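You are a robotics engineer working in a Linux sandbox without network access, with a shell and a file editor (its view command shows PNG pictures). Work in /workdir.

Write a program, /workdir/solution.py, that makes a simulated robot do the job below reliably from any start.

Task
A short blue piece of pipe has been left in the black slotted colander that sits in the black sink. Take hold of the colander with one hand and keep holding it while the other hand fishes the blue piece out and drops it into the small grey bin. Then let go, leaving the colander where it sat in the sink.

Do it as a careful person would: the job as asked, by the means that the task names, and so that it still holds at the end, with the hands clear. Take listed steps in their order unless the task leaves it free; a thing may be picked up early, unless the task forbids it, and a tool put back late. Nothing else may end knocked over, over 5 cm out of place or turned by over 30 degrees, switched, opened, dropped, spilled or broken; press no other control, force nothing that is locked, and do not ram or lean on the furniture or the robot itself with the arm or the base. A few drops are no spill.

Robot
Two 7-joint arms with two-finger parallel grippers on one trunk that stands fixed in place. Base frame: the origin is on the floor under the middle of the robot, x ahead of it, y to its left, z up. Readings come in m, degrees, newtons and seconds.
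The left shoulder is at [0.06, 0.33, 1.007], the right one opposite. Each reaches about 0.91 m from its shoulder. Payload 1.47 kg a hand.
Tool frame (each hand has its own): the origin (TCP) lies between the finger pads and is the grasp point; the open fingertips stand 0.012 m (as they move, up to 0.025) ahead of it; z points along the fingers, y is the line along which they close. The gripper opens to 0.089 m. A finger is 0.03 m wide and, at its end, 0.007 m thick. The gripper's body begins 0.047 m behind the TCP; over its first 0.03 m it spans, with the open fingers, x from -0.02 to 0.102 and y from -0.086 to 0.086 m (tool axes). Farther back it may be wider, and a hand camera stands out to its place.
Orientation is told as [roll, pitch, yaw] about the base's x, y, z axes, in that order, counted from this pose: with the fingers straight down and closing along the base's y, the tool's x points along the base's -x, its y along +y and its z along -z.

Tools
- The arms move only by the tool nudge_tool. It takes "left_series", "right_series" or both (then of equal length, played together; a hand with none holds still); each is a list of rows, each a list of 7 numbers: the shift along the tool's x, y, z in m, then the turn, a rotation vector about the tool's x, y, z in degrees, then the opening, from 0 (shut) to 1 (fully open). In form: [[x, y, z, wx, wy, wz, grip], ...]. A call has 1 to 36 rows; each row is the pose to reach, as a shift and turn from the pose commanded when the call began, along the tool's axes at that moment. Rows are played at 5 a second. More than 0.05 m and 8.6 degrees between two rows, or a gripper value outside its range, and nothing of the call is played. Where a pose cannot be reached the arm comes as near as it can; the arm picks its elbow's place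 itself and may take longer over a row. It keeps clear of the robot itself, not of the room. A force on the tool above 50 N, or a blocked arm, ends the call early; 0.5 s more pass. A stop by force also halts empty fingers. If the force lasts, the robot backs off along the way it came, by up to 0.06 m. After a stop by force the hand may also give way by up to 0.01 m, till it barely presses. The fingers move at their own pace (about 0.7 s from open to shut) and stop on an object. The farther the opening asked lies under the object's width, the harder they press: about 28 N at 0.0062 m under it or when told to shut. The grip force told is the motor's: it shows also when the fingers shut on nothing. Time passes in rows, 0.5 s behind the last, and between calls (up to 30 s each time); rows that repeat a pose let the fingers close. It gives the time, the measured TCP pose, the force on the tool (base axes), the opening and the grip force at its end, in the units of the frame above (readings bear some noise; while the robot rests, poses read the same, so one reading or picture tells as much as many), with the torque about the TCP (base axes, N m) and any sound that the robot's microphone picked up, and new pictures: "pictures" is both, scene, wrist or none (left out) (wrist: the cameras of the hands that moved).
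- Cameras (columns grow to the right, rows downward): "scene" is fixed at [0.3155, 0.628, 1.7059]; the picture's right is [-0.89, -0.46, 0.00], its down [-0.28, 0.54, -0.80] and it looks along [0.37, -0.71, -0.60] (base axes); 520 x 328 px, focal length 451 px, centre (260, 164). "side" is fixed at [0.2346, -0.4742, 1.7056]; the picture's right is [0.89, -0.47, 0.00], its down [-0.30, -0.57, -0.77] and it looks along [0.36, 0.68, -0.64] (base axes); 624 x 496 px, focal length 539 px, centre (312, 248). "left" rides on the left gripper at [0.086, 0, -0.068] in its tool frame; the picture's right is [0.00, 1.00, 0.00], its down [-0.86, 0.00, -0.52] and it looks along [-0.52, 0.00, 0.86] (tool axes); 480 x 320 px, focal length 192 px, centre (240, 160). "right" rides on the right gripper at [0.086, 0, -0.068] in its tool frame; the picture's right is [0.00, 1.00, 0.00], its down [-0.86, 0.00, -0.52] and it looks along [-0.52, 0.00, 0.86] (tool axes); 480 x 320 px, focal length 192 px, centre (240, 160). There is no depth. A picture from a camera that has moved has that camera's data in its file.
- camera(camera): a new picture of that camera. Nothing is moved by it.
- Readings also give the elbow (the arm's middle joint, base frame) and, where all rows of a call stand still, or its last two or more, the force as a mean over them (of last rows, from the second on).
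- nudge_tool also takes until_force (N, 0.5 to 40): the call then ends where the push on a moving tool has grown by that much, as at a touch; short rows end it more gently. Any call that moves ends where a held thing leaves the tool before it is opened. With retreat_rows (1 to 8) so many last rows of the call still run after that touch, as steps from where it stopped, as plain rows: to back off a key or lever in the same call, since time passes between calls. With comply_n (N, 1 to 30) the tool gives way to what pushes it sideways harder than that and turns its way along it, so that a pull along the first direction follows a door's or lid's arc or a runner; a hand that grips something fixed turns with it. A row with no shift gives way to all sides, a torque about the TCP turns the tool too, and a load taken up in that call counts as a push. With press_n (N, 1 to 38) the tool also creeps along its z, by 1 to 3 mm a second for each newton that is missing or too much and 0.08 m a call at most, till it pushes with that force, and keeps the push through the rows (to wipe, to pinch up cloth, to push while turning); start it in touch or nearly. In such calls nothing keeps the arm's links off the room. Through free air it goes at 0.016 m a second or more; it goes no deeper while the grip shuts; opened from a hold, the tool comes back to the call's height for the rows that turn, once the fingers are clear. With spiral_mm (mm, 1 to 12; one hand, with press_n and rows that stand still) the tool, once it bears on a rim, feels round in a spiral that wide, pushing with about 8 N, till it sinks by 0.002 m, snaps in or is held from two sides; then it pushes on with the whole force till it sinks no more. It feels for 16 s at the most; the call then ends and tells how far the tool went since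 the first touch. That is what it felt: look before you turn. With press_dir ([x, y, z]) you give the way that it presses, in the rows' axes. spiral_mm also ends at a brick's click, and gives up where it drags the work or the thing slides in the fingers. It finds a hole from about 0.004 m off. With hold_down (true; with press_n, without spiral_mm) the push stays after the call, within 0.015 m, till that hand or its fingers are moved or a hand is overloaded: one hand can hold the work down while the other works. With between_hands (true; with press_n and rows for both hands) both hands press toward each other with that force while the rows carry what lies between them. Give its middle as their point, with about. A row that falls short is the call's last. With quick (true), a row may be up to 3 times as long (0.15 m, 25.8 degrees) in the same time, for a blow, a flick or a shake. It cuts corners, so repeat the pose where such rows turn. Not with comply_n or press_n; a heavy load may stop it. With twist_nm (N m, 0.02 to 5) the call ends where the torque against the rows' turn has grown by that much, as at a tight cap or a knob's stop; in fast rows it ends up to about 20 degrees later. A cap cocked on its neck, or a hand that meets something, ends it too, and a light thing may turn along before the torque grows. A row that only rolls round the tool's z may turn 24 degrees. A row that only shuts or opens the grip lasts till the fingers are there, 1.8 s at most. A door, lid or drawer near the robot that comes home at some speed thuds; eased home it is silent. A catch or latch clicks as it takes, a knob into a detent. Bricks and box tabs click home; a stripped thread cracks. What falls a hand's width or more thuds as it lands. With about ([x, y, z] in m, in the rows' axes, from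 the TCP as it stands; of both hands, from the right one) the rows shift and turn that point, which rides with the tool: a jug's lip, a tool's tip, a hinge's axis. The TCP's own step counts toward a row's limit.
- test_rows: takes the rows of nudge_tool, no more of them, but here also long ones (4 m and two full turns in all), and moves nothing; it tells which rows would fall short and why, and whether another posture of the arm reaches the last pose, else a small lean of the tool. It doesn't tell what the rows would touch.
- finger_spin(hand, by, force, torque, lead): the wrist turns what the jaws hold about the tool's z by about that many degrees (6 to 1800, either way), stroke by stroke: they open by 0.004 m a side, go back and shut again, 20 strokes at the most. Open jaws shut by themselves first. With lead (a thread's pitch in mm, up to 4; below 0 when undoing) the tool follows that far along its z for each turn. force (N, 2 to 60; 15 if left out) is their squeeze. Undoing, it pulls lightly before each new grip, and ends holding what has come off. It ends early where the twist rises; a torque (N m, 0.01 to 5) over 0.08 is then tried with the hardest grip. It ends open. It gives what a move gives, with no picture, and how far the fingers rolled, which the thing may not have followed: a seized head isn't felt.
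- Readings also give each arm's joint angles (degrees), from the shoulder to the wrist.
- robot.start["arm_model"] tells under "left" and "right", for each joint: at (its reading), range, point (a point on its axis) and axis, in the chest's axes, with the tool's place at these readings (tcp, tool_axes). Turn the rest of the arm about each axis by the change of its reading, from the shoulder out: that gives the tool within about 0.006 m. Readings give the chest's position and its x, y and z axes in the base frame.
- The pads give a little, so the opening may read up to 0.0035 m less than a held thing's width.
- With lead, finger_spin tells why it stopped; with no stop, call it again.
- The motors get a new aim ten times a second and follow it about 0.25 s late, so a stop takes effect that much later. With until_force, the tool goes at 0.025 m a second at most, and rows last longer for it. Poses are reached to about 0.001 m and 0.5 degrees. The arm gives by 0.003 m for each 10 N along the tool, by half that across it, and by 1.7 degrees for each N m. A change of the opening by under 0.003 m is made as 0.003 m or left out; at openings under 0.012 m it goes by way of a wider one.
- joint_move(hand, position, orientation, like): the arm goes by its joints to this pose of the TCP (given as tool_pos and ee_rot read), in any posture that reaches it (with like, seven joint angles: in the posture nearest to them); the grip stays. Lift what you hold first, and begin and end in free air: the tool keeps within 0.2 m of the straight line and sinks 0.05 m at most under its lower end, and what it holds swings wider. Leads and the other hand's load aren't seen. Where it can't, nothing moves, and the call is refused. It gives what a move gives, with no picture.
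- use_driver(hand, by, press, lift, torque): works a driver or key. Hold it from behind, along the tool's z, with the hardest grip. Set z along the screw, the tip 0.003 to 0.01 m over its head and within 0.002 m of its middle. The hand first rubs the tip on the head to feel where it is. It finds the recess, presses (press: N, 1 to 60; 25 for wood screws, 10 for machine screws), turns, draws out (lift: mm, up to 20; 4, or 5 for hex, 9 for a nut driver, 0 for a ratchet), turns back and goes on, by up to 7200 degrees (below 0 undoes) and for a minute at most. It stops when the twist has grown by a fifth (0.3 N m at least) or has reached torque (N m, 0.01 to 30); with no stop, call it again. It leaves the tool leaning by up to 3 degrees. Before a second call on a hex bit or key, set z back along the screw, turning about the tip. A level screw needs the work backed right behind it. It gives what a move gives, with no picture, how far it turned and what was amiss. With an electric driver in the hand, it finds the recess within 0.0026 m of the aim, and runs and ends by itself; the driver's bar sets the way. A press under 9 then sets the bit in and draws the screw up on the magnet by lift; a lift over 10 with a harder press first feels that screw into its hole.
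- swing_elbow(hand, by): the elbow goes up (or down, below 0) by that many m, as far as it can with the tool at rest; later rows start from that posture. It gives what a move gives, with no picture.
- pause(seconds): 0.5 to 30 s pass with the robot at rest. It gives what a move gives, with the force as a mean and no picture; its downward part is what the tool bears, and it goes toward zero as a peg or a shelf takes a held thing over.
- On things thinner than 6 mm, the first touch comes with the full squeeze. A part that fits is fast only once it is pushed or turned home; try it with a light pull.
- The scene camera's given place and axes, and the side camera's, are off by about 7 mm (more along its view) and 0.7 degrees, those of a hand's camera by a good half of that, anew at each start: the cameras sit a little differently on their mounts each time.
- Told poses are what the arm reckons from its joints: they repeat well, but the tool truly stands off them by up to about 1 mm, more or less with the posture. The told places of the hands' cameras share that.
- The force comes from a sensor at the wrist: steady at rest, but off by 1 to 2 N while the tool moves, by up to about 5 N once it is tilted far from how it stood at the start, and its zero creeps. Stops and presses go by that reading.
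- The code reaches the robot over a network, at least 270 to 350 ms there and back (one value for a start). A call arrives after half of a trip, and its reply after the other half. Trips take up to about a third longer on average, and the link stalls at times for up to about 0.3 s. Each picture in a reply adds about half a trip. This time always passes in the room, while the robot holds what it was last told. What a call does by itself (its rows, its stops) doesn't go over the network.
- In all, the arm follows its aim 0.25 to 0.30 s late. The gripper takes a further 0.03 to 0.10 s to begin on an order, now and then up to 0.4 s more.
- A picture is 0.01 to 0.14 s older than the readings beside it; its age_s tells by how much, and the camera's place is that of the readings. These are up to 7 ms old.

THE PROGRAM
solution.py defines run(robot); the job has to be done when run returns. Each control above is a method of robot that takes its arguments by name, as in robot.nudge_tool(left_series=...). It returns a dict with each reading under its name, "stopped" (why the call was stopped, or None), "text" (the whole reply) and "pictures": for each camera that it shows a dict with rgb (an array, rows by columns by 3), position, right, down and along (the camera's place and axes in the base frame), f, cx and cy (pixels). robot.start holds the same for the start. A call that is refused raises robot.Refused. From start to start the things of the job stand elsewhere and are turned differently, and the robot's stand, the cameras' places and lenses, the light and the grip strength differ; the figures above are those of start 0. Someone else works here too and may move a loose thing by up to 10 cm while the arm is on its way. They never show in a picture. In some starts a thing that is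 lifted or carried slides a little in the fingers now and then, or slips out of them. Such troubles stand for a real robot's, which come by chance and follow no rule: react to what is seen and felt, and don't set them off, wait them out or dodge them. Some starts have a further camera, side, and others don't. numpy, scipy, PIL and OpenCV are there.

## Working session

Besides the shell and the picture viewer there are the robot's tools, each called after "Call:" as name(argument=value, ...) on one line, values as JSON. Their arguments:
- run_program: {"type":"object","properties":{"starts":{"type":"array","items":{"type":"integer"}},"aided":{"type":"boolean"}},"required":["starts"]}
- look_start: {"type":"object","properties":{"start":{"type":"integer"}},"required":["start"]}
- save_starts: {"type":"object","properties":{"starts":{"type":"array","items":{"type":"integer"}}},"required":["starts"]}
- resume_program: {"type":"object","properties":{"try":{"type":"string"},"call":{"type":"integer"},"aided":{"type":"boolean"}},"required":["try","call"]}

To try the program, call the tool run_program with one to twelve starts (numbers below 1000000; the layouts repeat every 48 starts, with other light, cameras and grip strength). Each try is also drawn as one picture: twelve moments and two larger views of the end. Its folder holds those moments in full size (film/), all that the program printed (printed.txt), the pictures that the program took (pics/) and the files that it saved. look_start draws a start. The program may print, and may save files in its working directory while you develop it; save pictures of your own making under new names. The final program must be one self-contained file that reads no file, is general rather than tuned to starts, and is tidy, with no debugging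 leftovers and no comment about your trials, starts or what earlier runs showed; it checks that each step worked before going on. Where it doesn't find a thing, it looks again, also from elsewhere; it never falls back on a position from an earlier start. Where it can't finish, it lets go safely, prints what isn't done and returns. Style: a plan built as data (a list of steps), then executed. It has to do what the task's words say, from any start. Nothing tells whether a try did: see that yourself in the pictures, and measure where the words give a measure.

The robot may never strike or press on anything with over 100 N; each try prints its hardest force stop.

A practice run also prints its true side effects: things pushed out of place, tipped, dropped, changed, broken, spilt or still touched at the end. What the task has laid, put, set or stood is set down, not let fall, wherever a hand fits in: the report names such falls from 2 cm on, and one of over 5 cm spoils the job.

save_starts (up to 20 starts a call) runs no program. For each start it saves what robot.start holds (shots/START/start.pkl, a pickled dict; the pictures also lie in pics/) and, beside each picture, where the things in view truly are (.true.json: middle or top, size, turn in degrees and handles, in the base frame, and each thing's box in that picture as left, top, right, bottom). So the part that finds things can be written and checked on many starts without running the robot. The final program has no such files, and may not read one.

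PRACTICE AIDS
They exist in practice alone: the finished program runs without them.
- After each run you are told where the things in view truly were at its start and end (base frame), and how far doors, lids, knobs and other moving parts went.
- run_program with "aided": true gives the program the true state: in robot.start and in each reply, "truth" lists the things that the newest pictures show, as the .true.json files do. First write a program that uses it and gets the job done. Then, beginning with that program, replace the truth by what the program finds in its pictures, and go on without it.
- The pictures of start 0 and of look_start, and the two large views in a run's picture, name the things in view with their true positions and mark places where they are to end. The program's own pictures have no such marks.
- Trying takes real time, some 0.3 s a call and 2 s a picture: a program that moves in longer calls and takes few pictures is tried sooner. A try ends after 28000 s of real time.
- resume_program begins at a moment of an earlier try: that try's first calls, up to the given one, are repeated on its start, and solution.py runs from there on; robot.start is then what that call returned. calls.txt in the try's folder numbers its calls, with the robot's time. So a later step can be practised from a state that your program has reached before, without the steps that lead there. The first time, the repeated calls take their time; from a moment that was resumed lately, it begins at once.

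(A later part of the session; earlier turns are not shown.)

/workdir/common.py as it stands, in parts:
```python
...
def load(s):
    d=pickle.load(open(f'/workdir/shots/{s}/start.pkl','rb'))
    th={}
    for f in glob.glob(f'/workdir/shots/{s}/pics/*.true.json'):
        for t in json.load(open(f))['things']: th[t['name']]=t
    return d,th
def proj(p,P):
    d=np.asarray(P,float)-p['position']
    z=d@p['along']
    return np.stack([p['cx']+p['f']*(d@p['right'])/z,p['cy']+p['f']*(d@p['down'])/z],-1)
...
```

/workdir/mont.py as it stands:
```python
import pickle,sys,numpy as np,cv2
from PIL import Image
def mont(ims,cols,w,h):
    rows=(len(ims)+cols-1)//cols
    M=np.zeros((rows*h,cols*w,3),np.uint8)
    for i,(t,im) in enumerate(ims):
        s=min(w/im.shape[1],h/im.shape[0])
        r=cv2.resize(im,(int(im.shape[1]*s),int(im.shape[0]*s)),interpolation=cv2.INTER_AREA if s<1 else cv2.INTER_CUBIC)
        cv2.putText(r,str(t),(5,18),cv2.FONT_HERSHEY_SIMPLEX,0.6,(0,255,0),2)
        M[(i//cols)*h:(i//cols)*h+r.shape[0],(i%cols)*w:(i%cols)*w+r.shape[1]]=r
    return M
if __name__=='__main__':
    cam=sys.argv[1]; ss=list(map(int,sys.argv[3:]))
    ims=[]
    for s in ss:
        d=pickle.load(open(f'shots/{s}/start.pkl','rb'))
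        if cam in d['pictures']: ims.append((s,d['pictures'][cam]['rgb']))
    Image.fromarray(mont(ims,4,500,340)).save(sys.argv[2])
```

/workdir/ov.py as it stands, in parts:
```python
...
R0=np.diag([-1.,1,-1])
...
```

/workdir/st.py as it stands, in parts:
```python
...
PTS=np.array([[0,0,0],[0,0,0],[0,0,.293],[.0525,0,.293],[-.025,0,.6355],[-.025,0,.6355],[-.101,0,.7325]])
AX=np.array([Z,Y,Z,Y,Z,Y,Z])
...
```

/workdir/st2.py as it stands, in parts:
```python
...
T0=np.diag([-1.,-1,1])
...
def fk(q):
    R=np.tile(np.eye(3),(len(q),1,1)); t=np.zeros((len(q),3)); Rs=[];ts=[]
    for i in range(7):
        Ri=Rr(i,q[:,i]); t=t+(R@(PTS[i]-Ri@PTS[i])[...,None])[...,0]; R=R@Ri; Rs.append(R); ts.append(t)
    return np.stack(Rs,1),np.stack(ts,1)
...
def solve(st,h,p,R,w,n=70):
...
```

View /workdir/runs/005_start44/film.png

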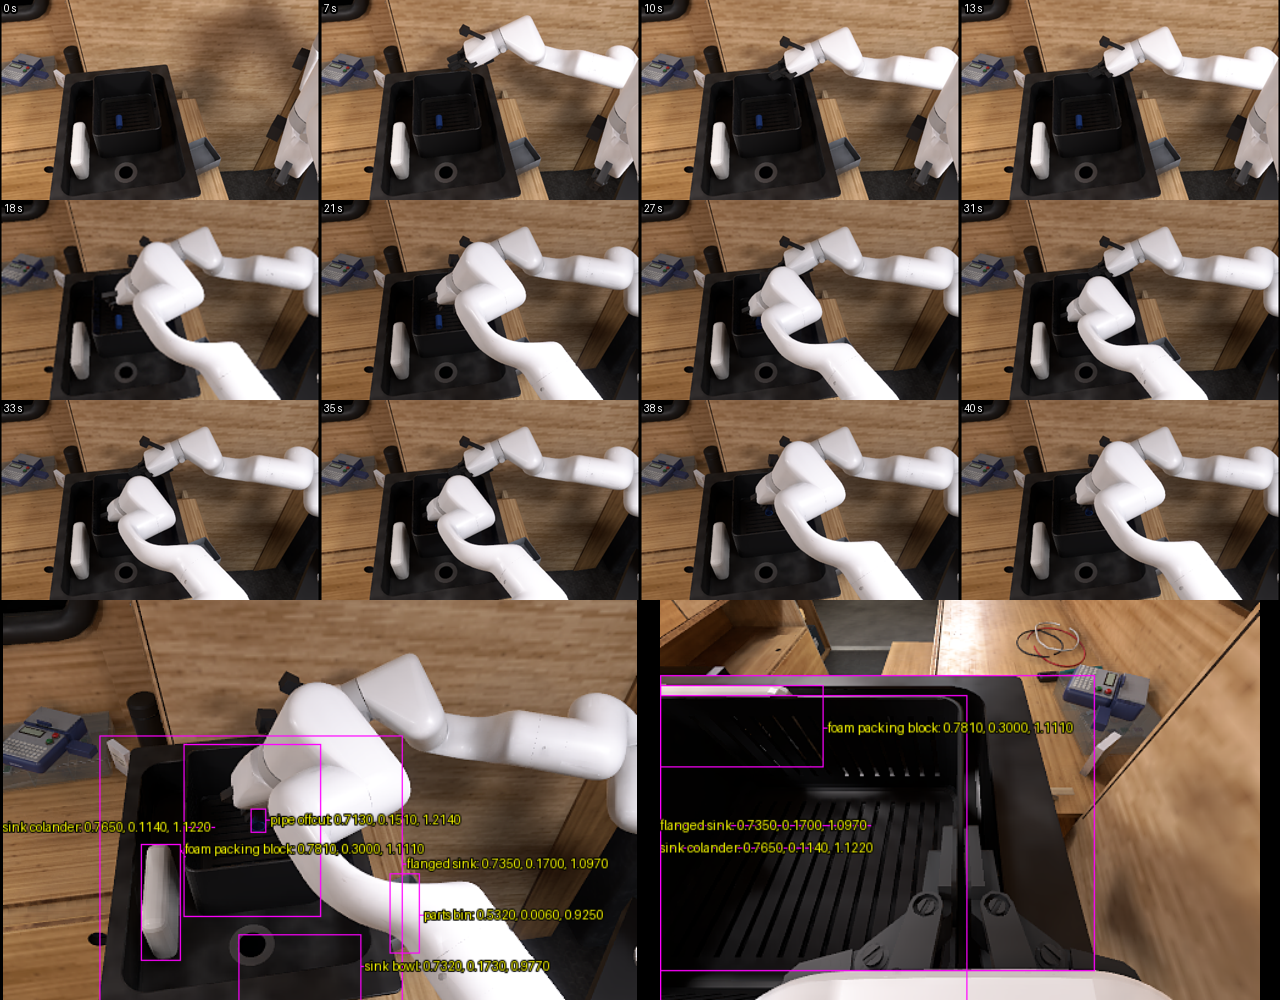

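```bash
cd /workdir; cat > emu.py <<'E'
from st2 import *
import pickle
def ori(e): return Rot.from_euler('xyz',e,degrees=True).as_matrix()@D
def tool(q):
    Rs,ts=fk(q); p=(Rs[:,6]@np.array([-.101,0,.8823]))+ts[:,6]; R=Rs[:,6]@T0
    a=(Rs@AX[:,:,None])[...,0]; o=(Rs@PTS[:,:,None])[...,0]+ts
    J=np.concatenate([np.cross(a,p[:,None]-o),a],2).transpose(0,2,1)
    return p,R,J
def track(q,p1,R1,n=30,W=np.ones(7)):
    q=q[None].copy(); p0,R0,_=tool(q); w=Rot.from_matrix(R1@R0[0].T).as_rotvec()
    for k in range(1,n+1):
        pt=p0+(p1-p0)*k/n; Rt=Rot.from_rotvec(w*k/n).as_matrix()@R0
        for _ in range(3):
            p,R,J=tool(q); e=np.r_[(pt-p)[0],Rot.from_matrix(Rt[0]@R[0].T).as_rotvec()]; J=J[0]
            q+=W*(J.T@np.linalg.solve((J*W)@J.T+1e-5*np.eye(6),e))
    return q[0]
if __name__=='__main__':
  for f in['runs/004_start21','runs/005_start29','runs/005_start44']:
    L=[r for r in pickle.load(open(f+'/log.pkl','rb')) if 'left_tool_pos' in r]
    for a,b in zip(L,L[1:]):
        for h in('left','right'):
            qa,qb=np.radians(a[h+'_joint angles']),np.radians(b[h+'_joint angles'])
            if np.abs(qa-qb).max()>.1:
                p,R,_=tool(qb[None]); q=track(qa,p[0],R[0])
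                print(h,np.degrees(qa).round(),np.degrees(qb).round(),'err',np.degrees(q-qb).round(1))
E
python3 emu.py
```

```text
right [  78.  -35.  -26.   83.  -18.  128. -135.] [  80.  -27.  -31.   69.  -18.  133. -141.] err [ 0.3 -0.1 -0.1 -0.  -0.1  0.   0.1]
right [  80.  -27.  -31.   69.  -18.  133. -141.] [  17.   22.  -26.   17.   15.  142. -175.] err [ 16.4   0.2 -38.6   7.5  17.5  -1.1  -7.8]
right [  17.   22.  -26.   17.   15.  142. -175.] [  14.   32.  -21.   22.   12.  112. -176.] err [ 1.3  0.3 -4.8 -0.   3.4  0.2 -0.7]
left [  38.   -4.    7.   64.    1.  120. -134.] [  39.   27.    8.   20.   -5.  132. -175.] err [-0.7 -2.9  0.   5.4  0.7 -2.5  0.1]
left [  39.   27.    8.   20.   -5.  132. -175.] [  -6.   48.  108.   55.  -63.  100. -176.] err [ 44.1   5.5 -95.8 -67.5  59.1  15.  -23.2]
left [  37.   -0.   11.   60.    0.  121. -132.] [ 21.  40.  34.  47.  22.  59. -54.] err [ 12.8  -2.4 -28.2  -1.6  21.6   4.9  -6.3]
left [ 21.  40.  34.  46.  22.  60. -54.] [ 17.  37.  36.  59.  26.  52. -60.] err [ 0.1 -0.  -0.1 -0.   0.1  0.  -0. ]
right [  77.  -33.  -27.   82.  -18.  126. -136.] [ 9. -4. -6. 90. -2. 64.  3.] err [ 29.2  -0.8 -27.4  -0.   -3.2   0.1   2. ]
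right [ 9. -4. -6. 89. -2. 65.  3.] [ 8.  4. -6. 96. -0. 50.  2.] err [ 0.2  0.  -0.2  0.   0.  -0.  -0. ]
right [ 8.  4. -6. 96. -0. 50.  2.] [ 8.  8. -6. 98.  0. 43.  2.] err [ 0.1  0.  -0.1 -0.   0.   0.  -0. ]
right [ 8.  9. -6. 97. -0. 44.  2.] [ 8. -4. -6. 90. -2. 64.  3.] err [ 0.3 -0.  -0.3 -0.  -0.   0.   0. ]
right [  40.    4.    8.   49.   -1.  128. -133.] [ 22.  44.  -9.  42.  49.  40. -48.] err [ 1.5  0.3 -3.9 -0.3  3.4  0.9 -0.8]
right [ 22.  44.  -9.  42.  49.  40. -48.] [ 24.  41. -10.  53.  56.  35. -56.] err [-1.8 -0.2  3.7  0.3 -3.1 -1.   0.9]
left [  46.  -17.   -4.   77.   -1.  120. -138.] [  6.  26.  18.  48. -11.  78. -22.] err [ 21.8   0.3 -38.9   0.   21.7  -0.1  -8.1]
left [  6.  25.  18.  50. -12.  77. -22.] [  6.  31.  17.  57. -12.  64. -21.] err [-0.1  0.   0.3 -0.  -0.2  0.   0.1]
left [  6.  35.  16.  58. -13.  59. -21.] [  7.  26.  17.  48. -11.  78. -22.] err [-0.2  0.   0.4 -0.  -0.2  0.   0.1]
```

```bash
cd /workdir; python3 - <<'E'
from common import *
from mont import mont
import cv2
from PIL import Image
ims=[];G=[]
for s in range(48):
    d,_=load(s)
    for h in('left','right'):
        im=d['pictures'][h]['rgb']
        g=cv2.GaussianBlur(np.log(im.mean(2)+8),(0,0),0.8)
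        G.append(np.hypot(cv2.Sobel(g,-1,1,0),cv2.Sobel(g,-1,0,1)))
        if s<6:
            im=(255*(im/255.)**0.6).astype(np.uint8)[170:320]
            im=cv2.resize(im,None,fx=1.35,fy=1.35,interpolation=cv2.INTER_CUBIC)
            ims.append((f'{s}{h}',im))
M=mont(ims,3,648,203)
g=np.median(G,0)[170:320]; g=cv2.resize((np.clip(g/g.max()*1.5,0,1)*255).astype(np.uint8),(1944,607),interpolation=cv2.INTER_CUBIC)
Image.fromarray(np.vstack([M,np.dstack([g]*3)])).save('view/a.png')
E
```

```text
(no output)
```

View /workdir/view/a.png

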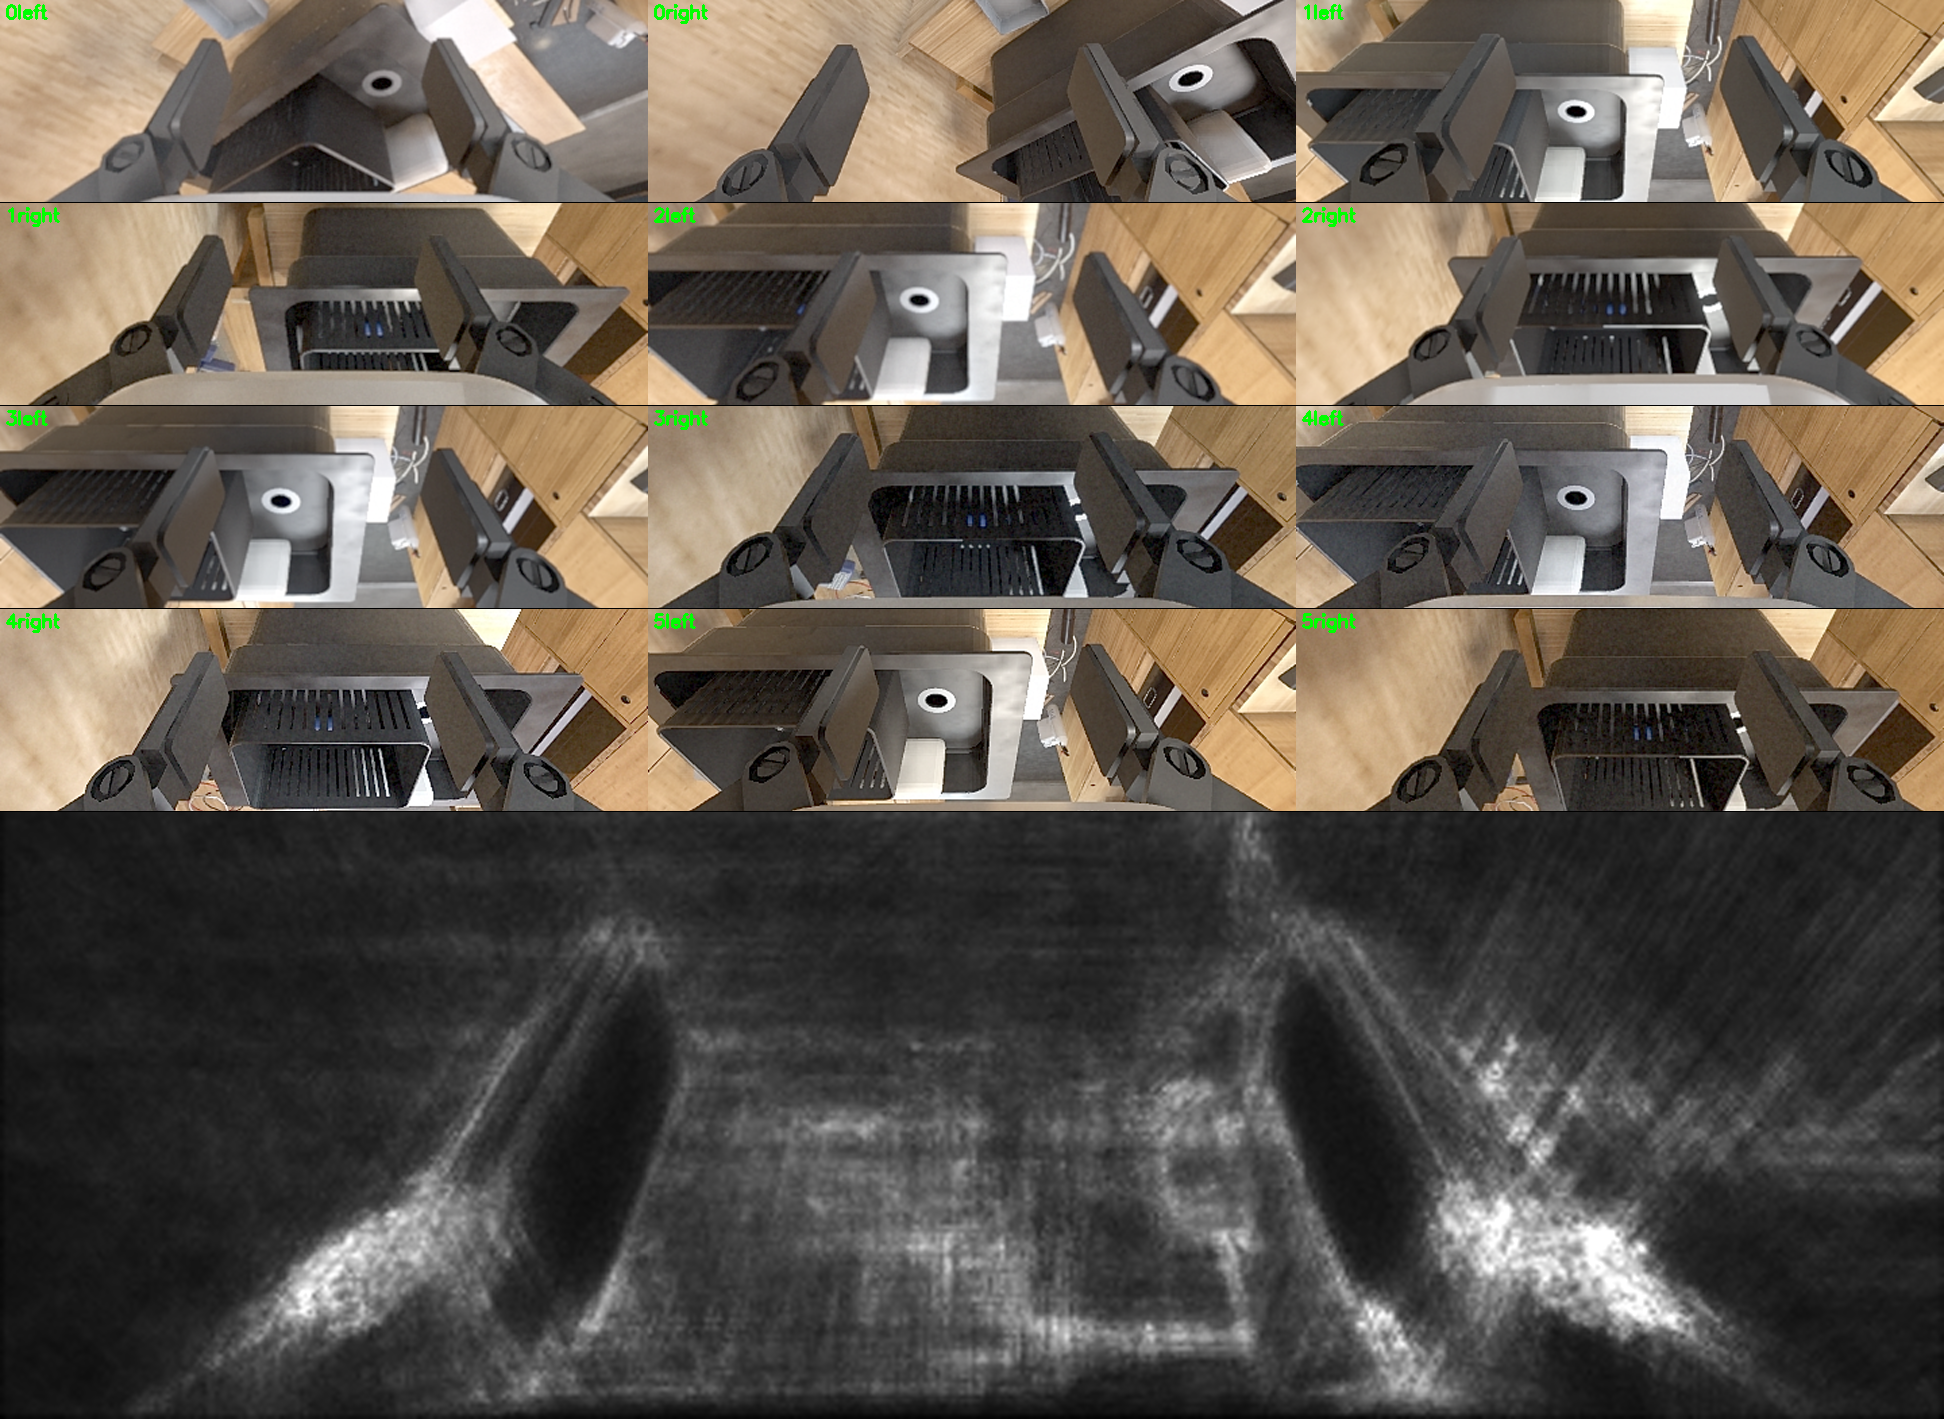

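```bash
cd /workdir; cat > cal.py <<'E'
from common import *
import cv2
from PIL import Image
from scipy.spatial.transform import Rotation as Rot
from scipy.optimize import minimize
from scipy.ndimage import map_coordinates
D=np.diag([-1.,1,-1])
def toolcam(d,h):
    p=dict(d['pictures'][h]); R=Rot.from_euler('xyz',d[h+'_ee_rot'],degrees=True).as_matrix()@D
    p['position']=(p['position']-d[h+'_tool_pos'])@R
    for k in('right','down','along'): p[k]=p[k]@R
    return p
cams=[toolcam(load(s)[0],h) for s in range(48) for h in('left','right')]
print(np.mean([c['position'] for c in cams],0),np.std([c['position'] for c in cams],0),np.mean([c['along'] for c in cams],0))
def feat(p,sg):
    g=cv2.GaussianBlur(np.log(p['rgb'].astype(np.float32)+10),(0,0),sg)
    gx,gy=cv2.Sobel(g,-1,1,0),cv2.Sobel(g,-1,0,1)
    a=(gx*gx-gy*gy).sum(2); b=(2*gx*gy).sum(2); m=(gx*gx+gy*gy).sum(2)
    n=m+np.median(m[190:])*2
    return np.dstack([a/n,b/n,m/n])
def planes(res):
    out=[]
    for s in(1,-1):
        a,b=np.meshgrid(np.arange(-.022,.0161,res),np.arange(.02,-.036,-res)); out.append(np.stack([a,a*0+s*.0444,b],-1))
        a,b=np.meshgrid(np.arange(.040,.080,res),np.arange(.02,-.05,-res)); out.append(np.stack([a*0+.016,s*a,b],-1))
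    return out
def samp(p,F,P,t):
    uv=proj(p,P-t).astype(np.float32); return cv2.remap(F,uv[...,0],uv[...,1],cv2.INTER_LINEAR,borderMode=cv2.BORDER_CONSTANT)
if __name__=='__main__':
    P=np.concatenate([x.reshape(-1,3) for x in planes(.001)])
    T=np.zeros((96,3)); 
    g=np.arange(-.009,.0091,.0015); G=np.stack(np.meshgrid(g,g,g),-1).reshape(-1,3)
    for it,sg in enumerate([1.5,1.5,1.2,1.0,.8,.8]):
        F=[feat(p,sg) for p in cams]
        S=np.array([samp(p,f,P[None],t)[0] for p,f,t in zip(cams,F,T)])
        M=S[[1,10,11,7,9]].mean(0) if it==-1 else (S[1] if it==0 else S.mean(0))
        M=M[:,:2]; k=np.argsort(-np.hypot(*M.T))[:1500]; Pk=P[k]; Mk=M[k]
        for i,(p,f) in enumerate(zip(cams,F)):
            if it<3: sc=(samp(p,f,Pk[None]-G[:,None],0)[...,:2]*Mk).sum((1,2)); T[i]=G[sc.argmax()]
            for st in(.0007,.0003):
                H=T[i]+G[(np.abs(G)<.0031).all(1)]/.0015*st; sc=(samp(p,f,Pk[None]-H[:,None],0)[...,:2]*Mk).sum((1,2)); T[i]=H[sc.argmax()]
        print(it,T.mean(0),T.std(0)); T-=T.mean(0)
    np.save('T.npy',T)
    ims=[]
    for Q in planes(.0001)[:2]:
        Qm=Q*[1,-1,1]
        A=np.mean([samp(p,f[...,2].copy(),q,t) for p,f,t in zip(cams,F,T) for q in(Q,Qm)],0)
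        B=np.median([samp(p,p['rgb'],q,t) for p,t in list(zip(cams,T))[:40] for q in(Q,Qm)],0)
        for im in(np.dstack([A*255]*3),255*(B/255)**.5):
            im=cv2.copyMakeBorder(im.astype(np.uint8),0,700-im.shape[0],0,0,0)
            for k in range(0,700,100): cv2.line(im,(0,k),(im.shape[1],k),(0,150,0),1); cv2.line(im,(k,0),(k,700),(0,150,0),1)
            ims.append(im)
    Image.fromarray(np.hstack(ims)).save('view/a.png')
E
time python3 cal.py
```

```text
[ 8.65822234e-02 -2.51294410e-05 -6.82558423e-02] [0.00068161 0.00071486 0.00029518] [-5.17090709e-01 -1.45432088e-04  8.55930029e-01]
0 [-6.77083333e-05 -2.35520833e-03 -2.18020833e-03] [0.00305002 0.00206886 0.00373686]
1 [ 2.70833333e-05 -2.85054821e-18 -3.02083333e-05] [0.00310773 0.00209722 0.00376251]
2 [ 2.60416667e-05  3.12500000e-06 -3.75000000e-05] [0.00310672 0.00209863 0.00376702]
3 [ 3.125e-05  9.375e-06 -2.500e-05] [0.00311474 0.00209599 0.0037773 ]
4 [ 1.87500000e-05 -1.17906986e-18 -2.81250000e-05] [0.00311554 0.00209614 0.0037747 ]
5 [ 1.2500e-05 -3.1250e-06 -3.4375e-05] [0.00310859 0.00210204 0.00375683]
real	0m49.332s
user	0m48.257s
sys	0m5.288s
```

View /workdir/view/a.png

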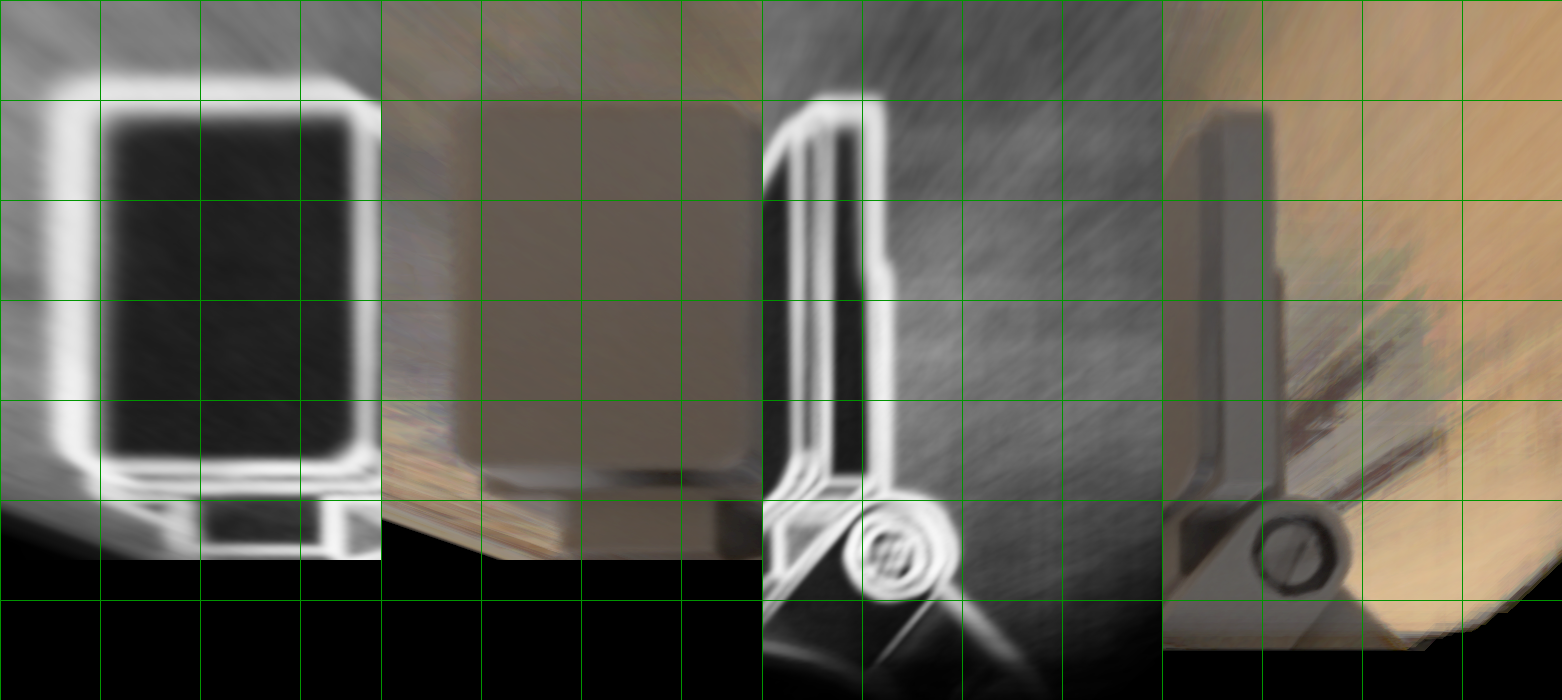

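```bash
cd /workdir; python3 - <<'E'
from common import *
import cv2
np.set_printoptions(precision=2,suppress=True,linewidth=170)
L=pickle.load(open('runs/004_start21/log.pkl','rb')); print('closed on nothing',L[3]['right_gripper_width'],L[3]['right_grasp_force'])
rows={}
for s in range(48):
    d,th=load(s)
    for c,p in d['pictures'].items():
        im=cv2.GaussianBlur(p['rgb'].astype(np.float32),(0,0),1); l=np.log(im+12)
        F=np.dstack([l[...,0]-l[...,2],l[...,1]-l[...,2],l.mean(2)])
        w=np.percentile(F[...,0],85); ref=np.median(F[(F[...,0]>w-.12)&(F[...,0]<w+.12)],0)
        rows.setdefault(('woodref',c[0] in 'lr'),[]).append(ref)
        T={t['name']:t for t in json.load(open(f'shots/{s}/pics/000_{c}.true.json'))['things']}
        for n,dz in(('parts bin',0.01),('pipe offcut',0)):
            if n in T:
                u,v=proj(p,np.array(T[n]['centre'])+[0,0,dz]).round().astype(int)
                if 8<u<im.shape[1]-8 and 8<v<im.shape[0]-8:
                    if n[1]=='a':
                        if c[0]=='s': continue
                        x=np.median(F[v-5:v+6,u-5:u+6].reshape(-1,3),0)
                    else:
                        A=F[v-8:v+9,u-8:u+9].reshape(-1,3); x=A[np.argsort(A[:,0])[:12]].mean(0)
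                    rows.setdefault((n,c[0] in 'lr'),[]).append(np.r_[x,x-ref])
for k,v in rows.items():
    print(k,len(v)); print(np.percentile(v,[0,5,50,95,100],axis=0))
E
```

```text
closed on nothing 0.0 22.9
('woodref', False) 84
[[0.4  0.21 4.46]
 [0.43 0.24 4.57]
 [0.56 0.31 4.81]
 [0.69 0.38 5.  ]
 [0.79 0.44 5.06]]
('pipe offcut', False) 84
[[-1.32 -0.76  3.04 -1.81 -1.04 -1.68]
 [-1.17 -0.69  3.24 -1.77 -0.99 -1.54]
 [-0.84 -0.53  3.71 -1.4  -0.83 -1.09]
 [-0.06 -0.06  4.17 -0.58 -0.34 -0.55]
 [ 0.11  0.05  5.21 -0.45 -0.25  0.24]]
('woodref', True) 96
[[0.42 0.26 4.08]
 [0.49 0.27 4.31]
 [0.83 0.48 4.59]
 [1.03 0.59 4.94]
 [1.13 0.65 5.04]]
('parts bin', True) 95
[[-0.17 -0.11  4.05 -1.04 -0.62 -0.52]
 [-0.15 -0.1   4.28 -0.98 -0.59 -0.26]
 [-0.02 -0.03  4.76 -0.88 -0.52  0.16]
 [ 0.11  0.04  5.15 -0.51 -0.31  0.57]
 [ 0.23  0.08  5.24 -0.47 -0.29  0.65]]
('pipe offcut', True) 95
[[-0.91 -0.59  2.94 -1.72 -1.07 -1.96]
 [-0.83 -0.53  3.06 -1.64 -1.   -1.59]
 [-0.38 -0.31  3.75 -1.2  -0.75 -0.85]
 [ 0.17  0.08  4.26 -0.52 -0.33 -0.32]
 [ 0.43  0.22  4.34 -0.11 -0.07 -0.22]]
```

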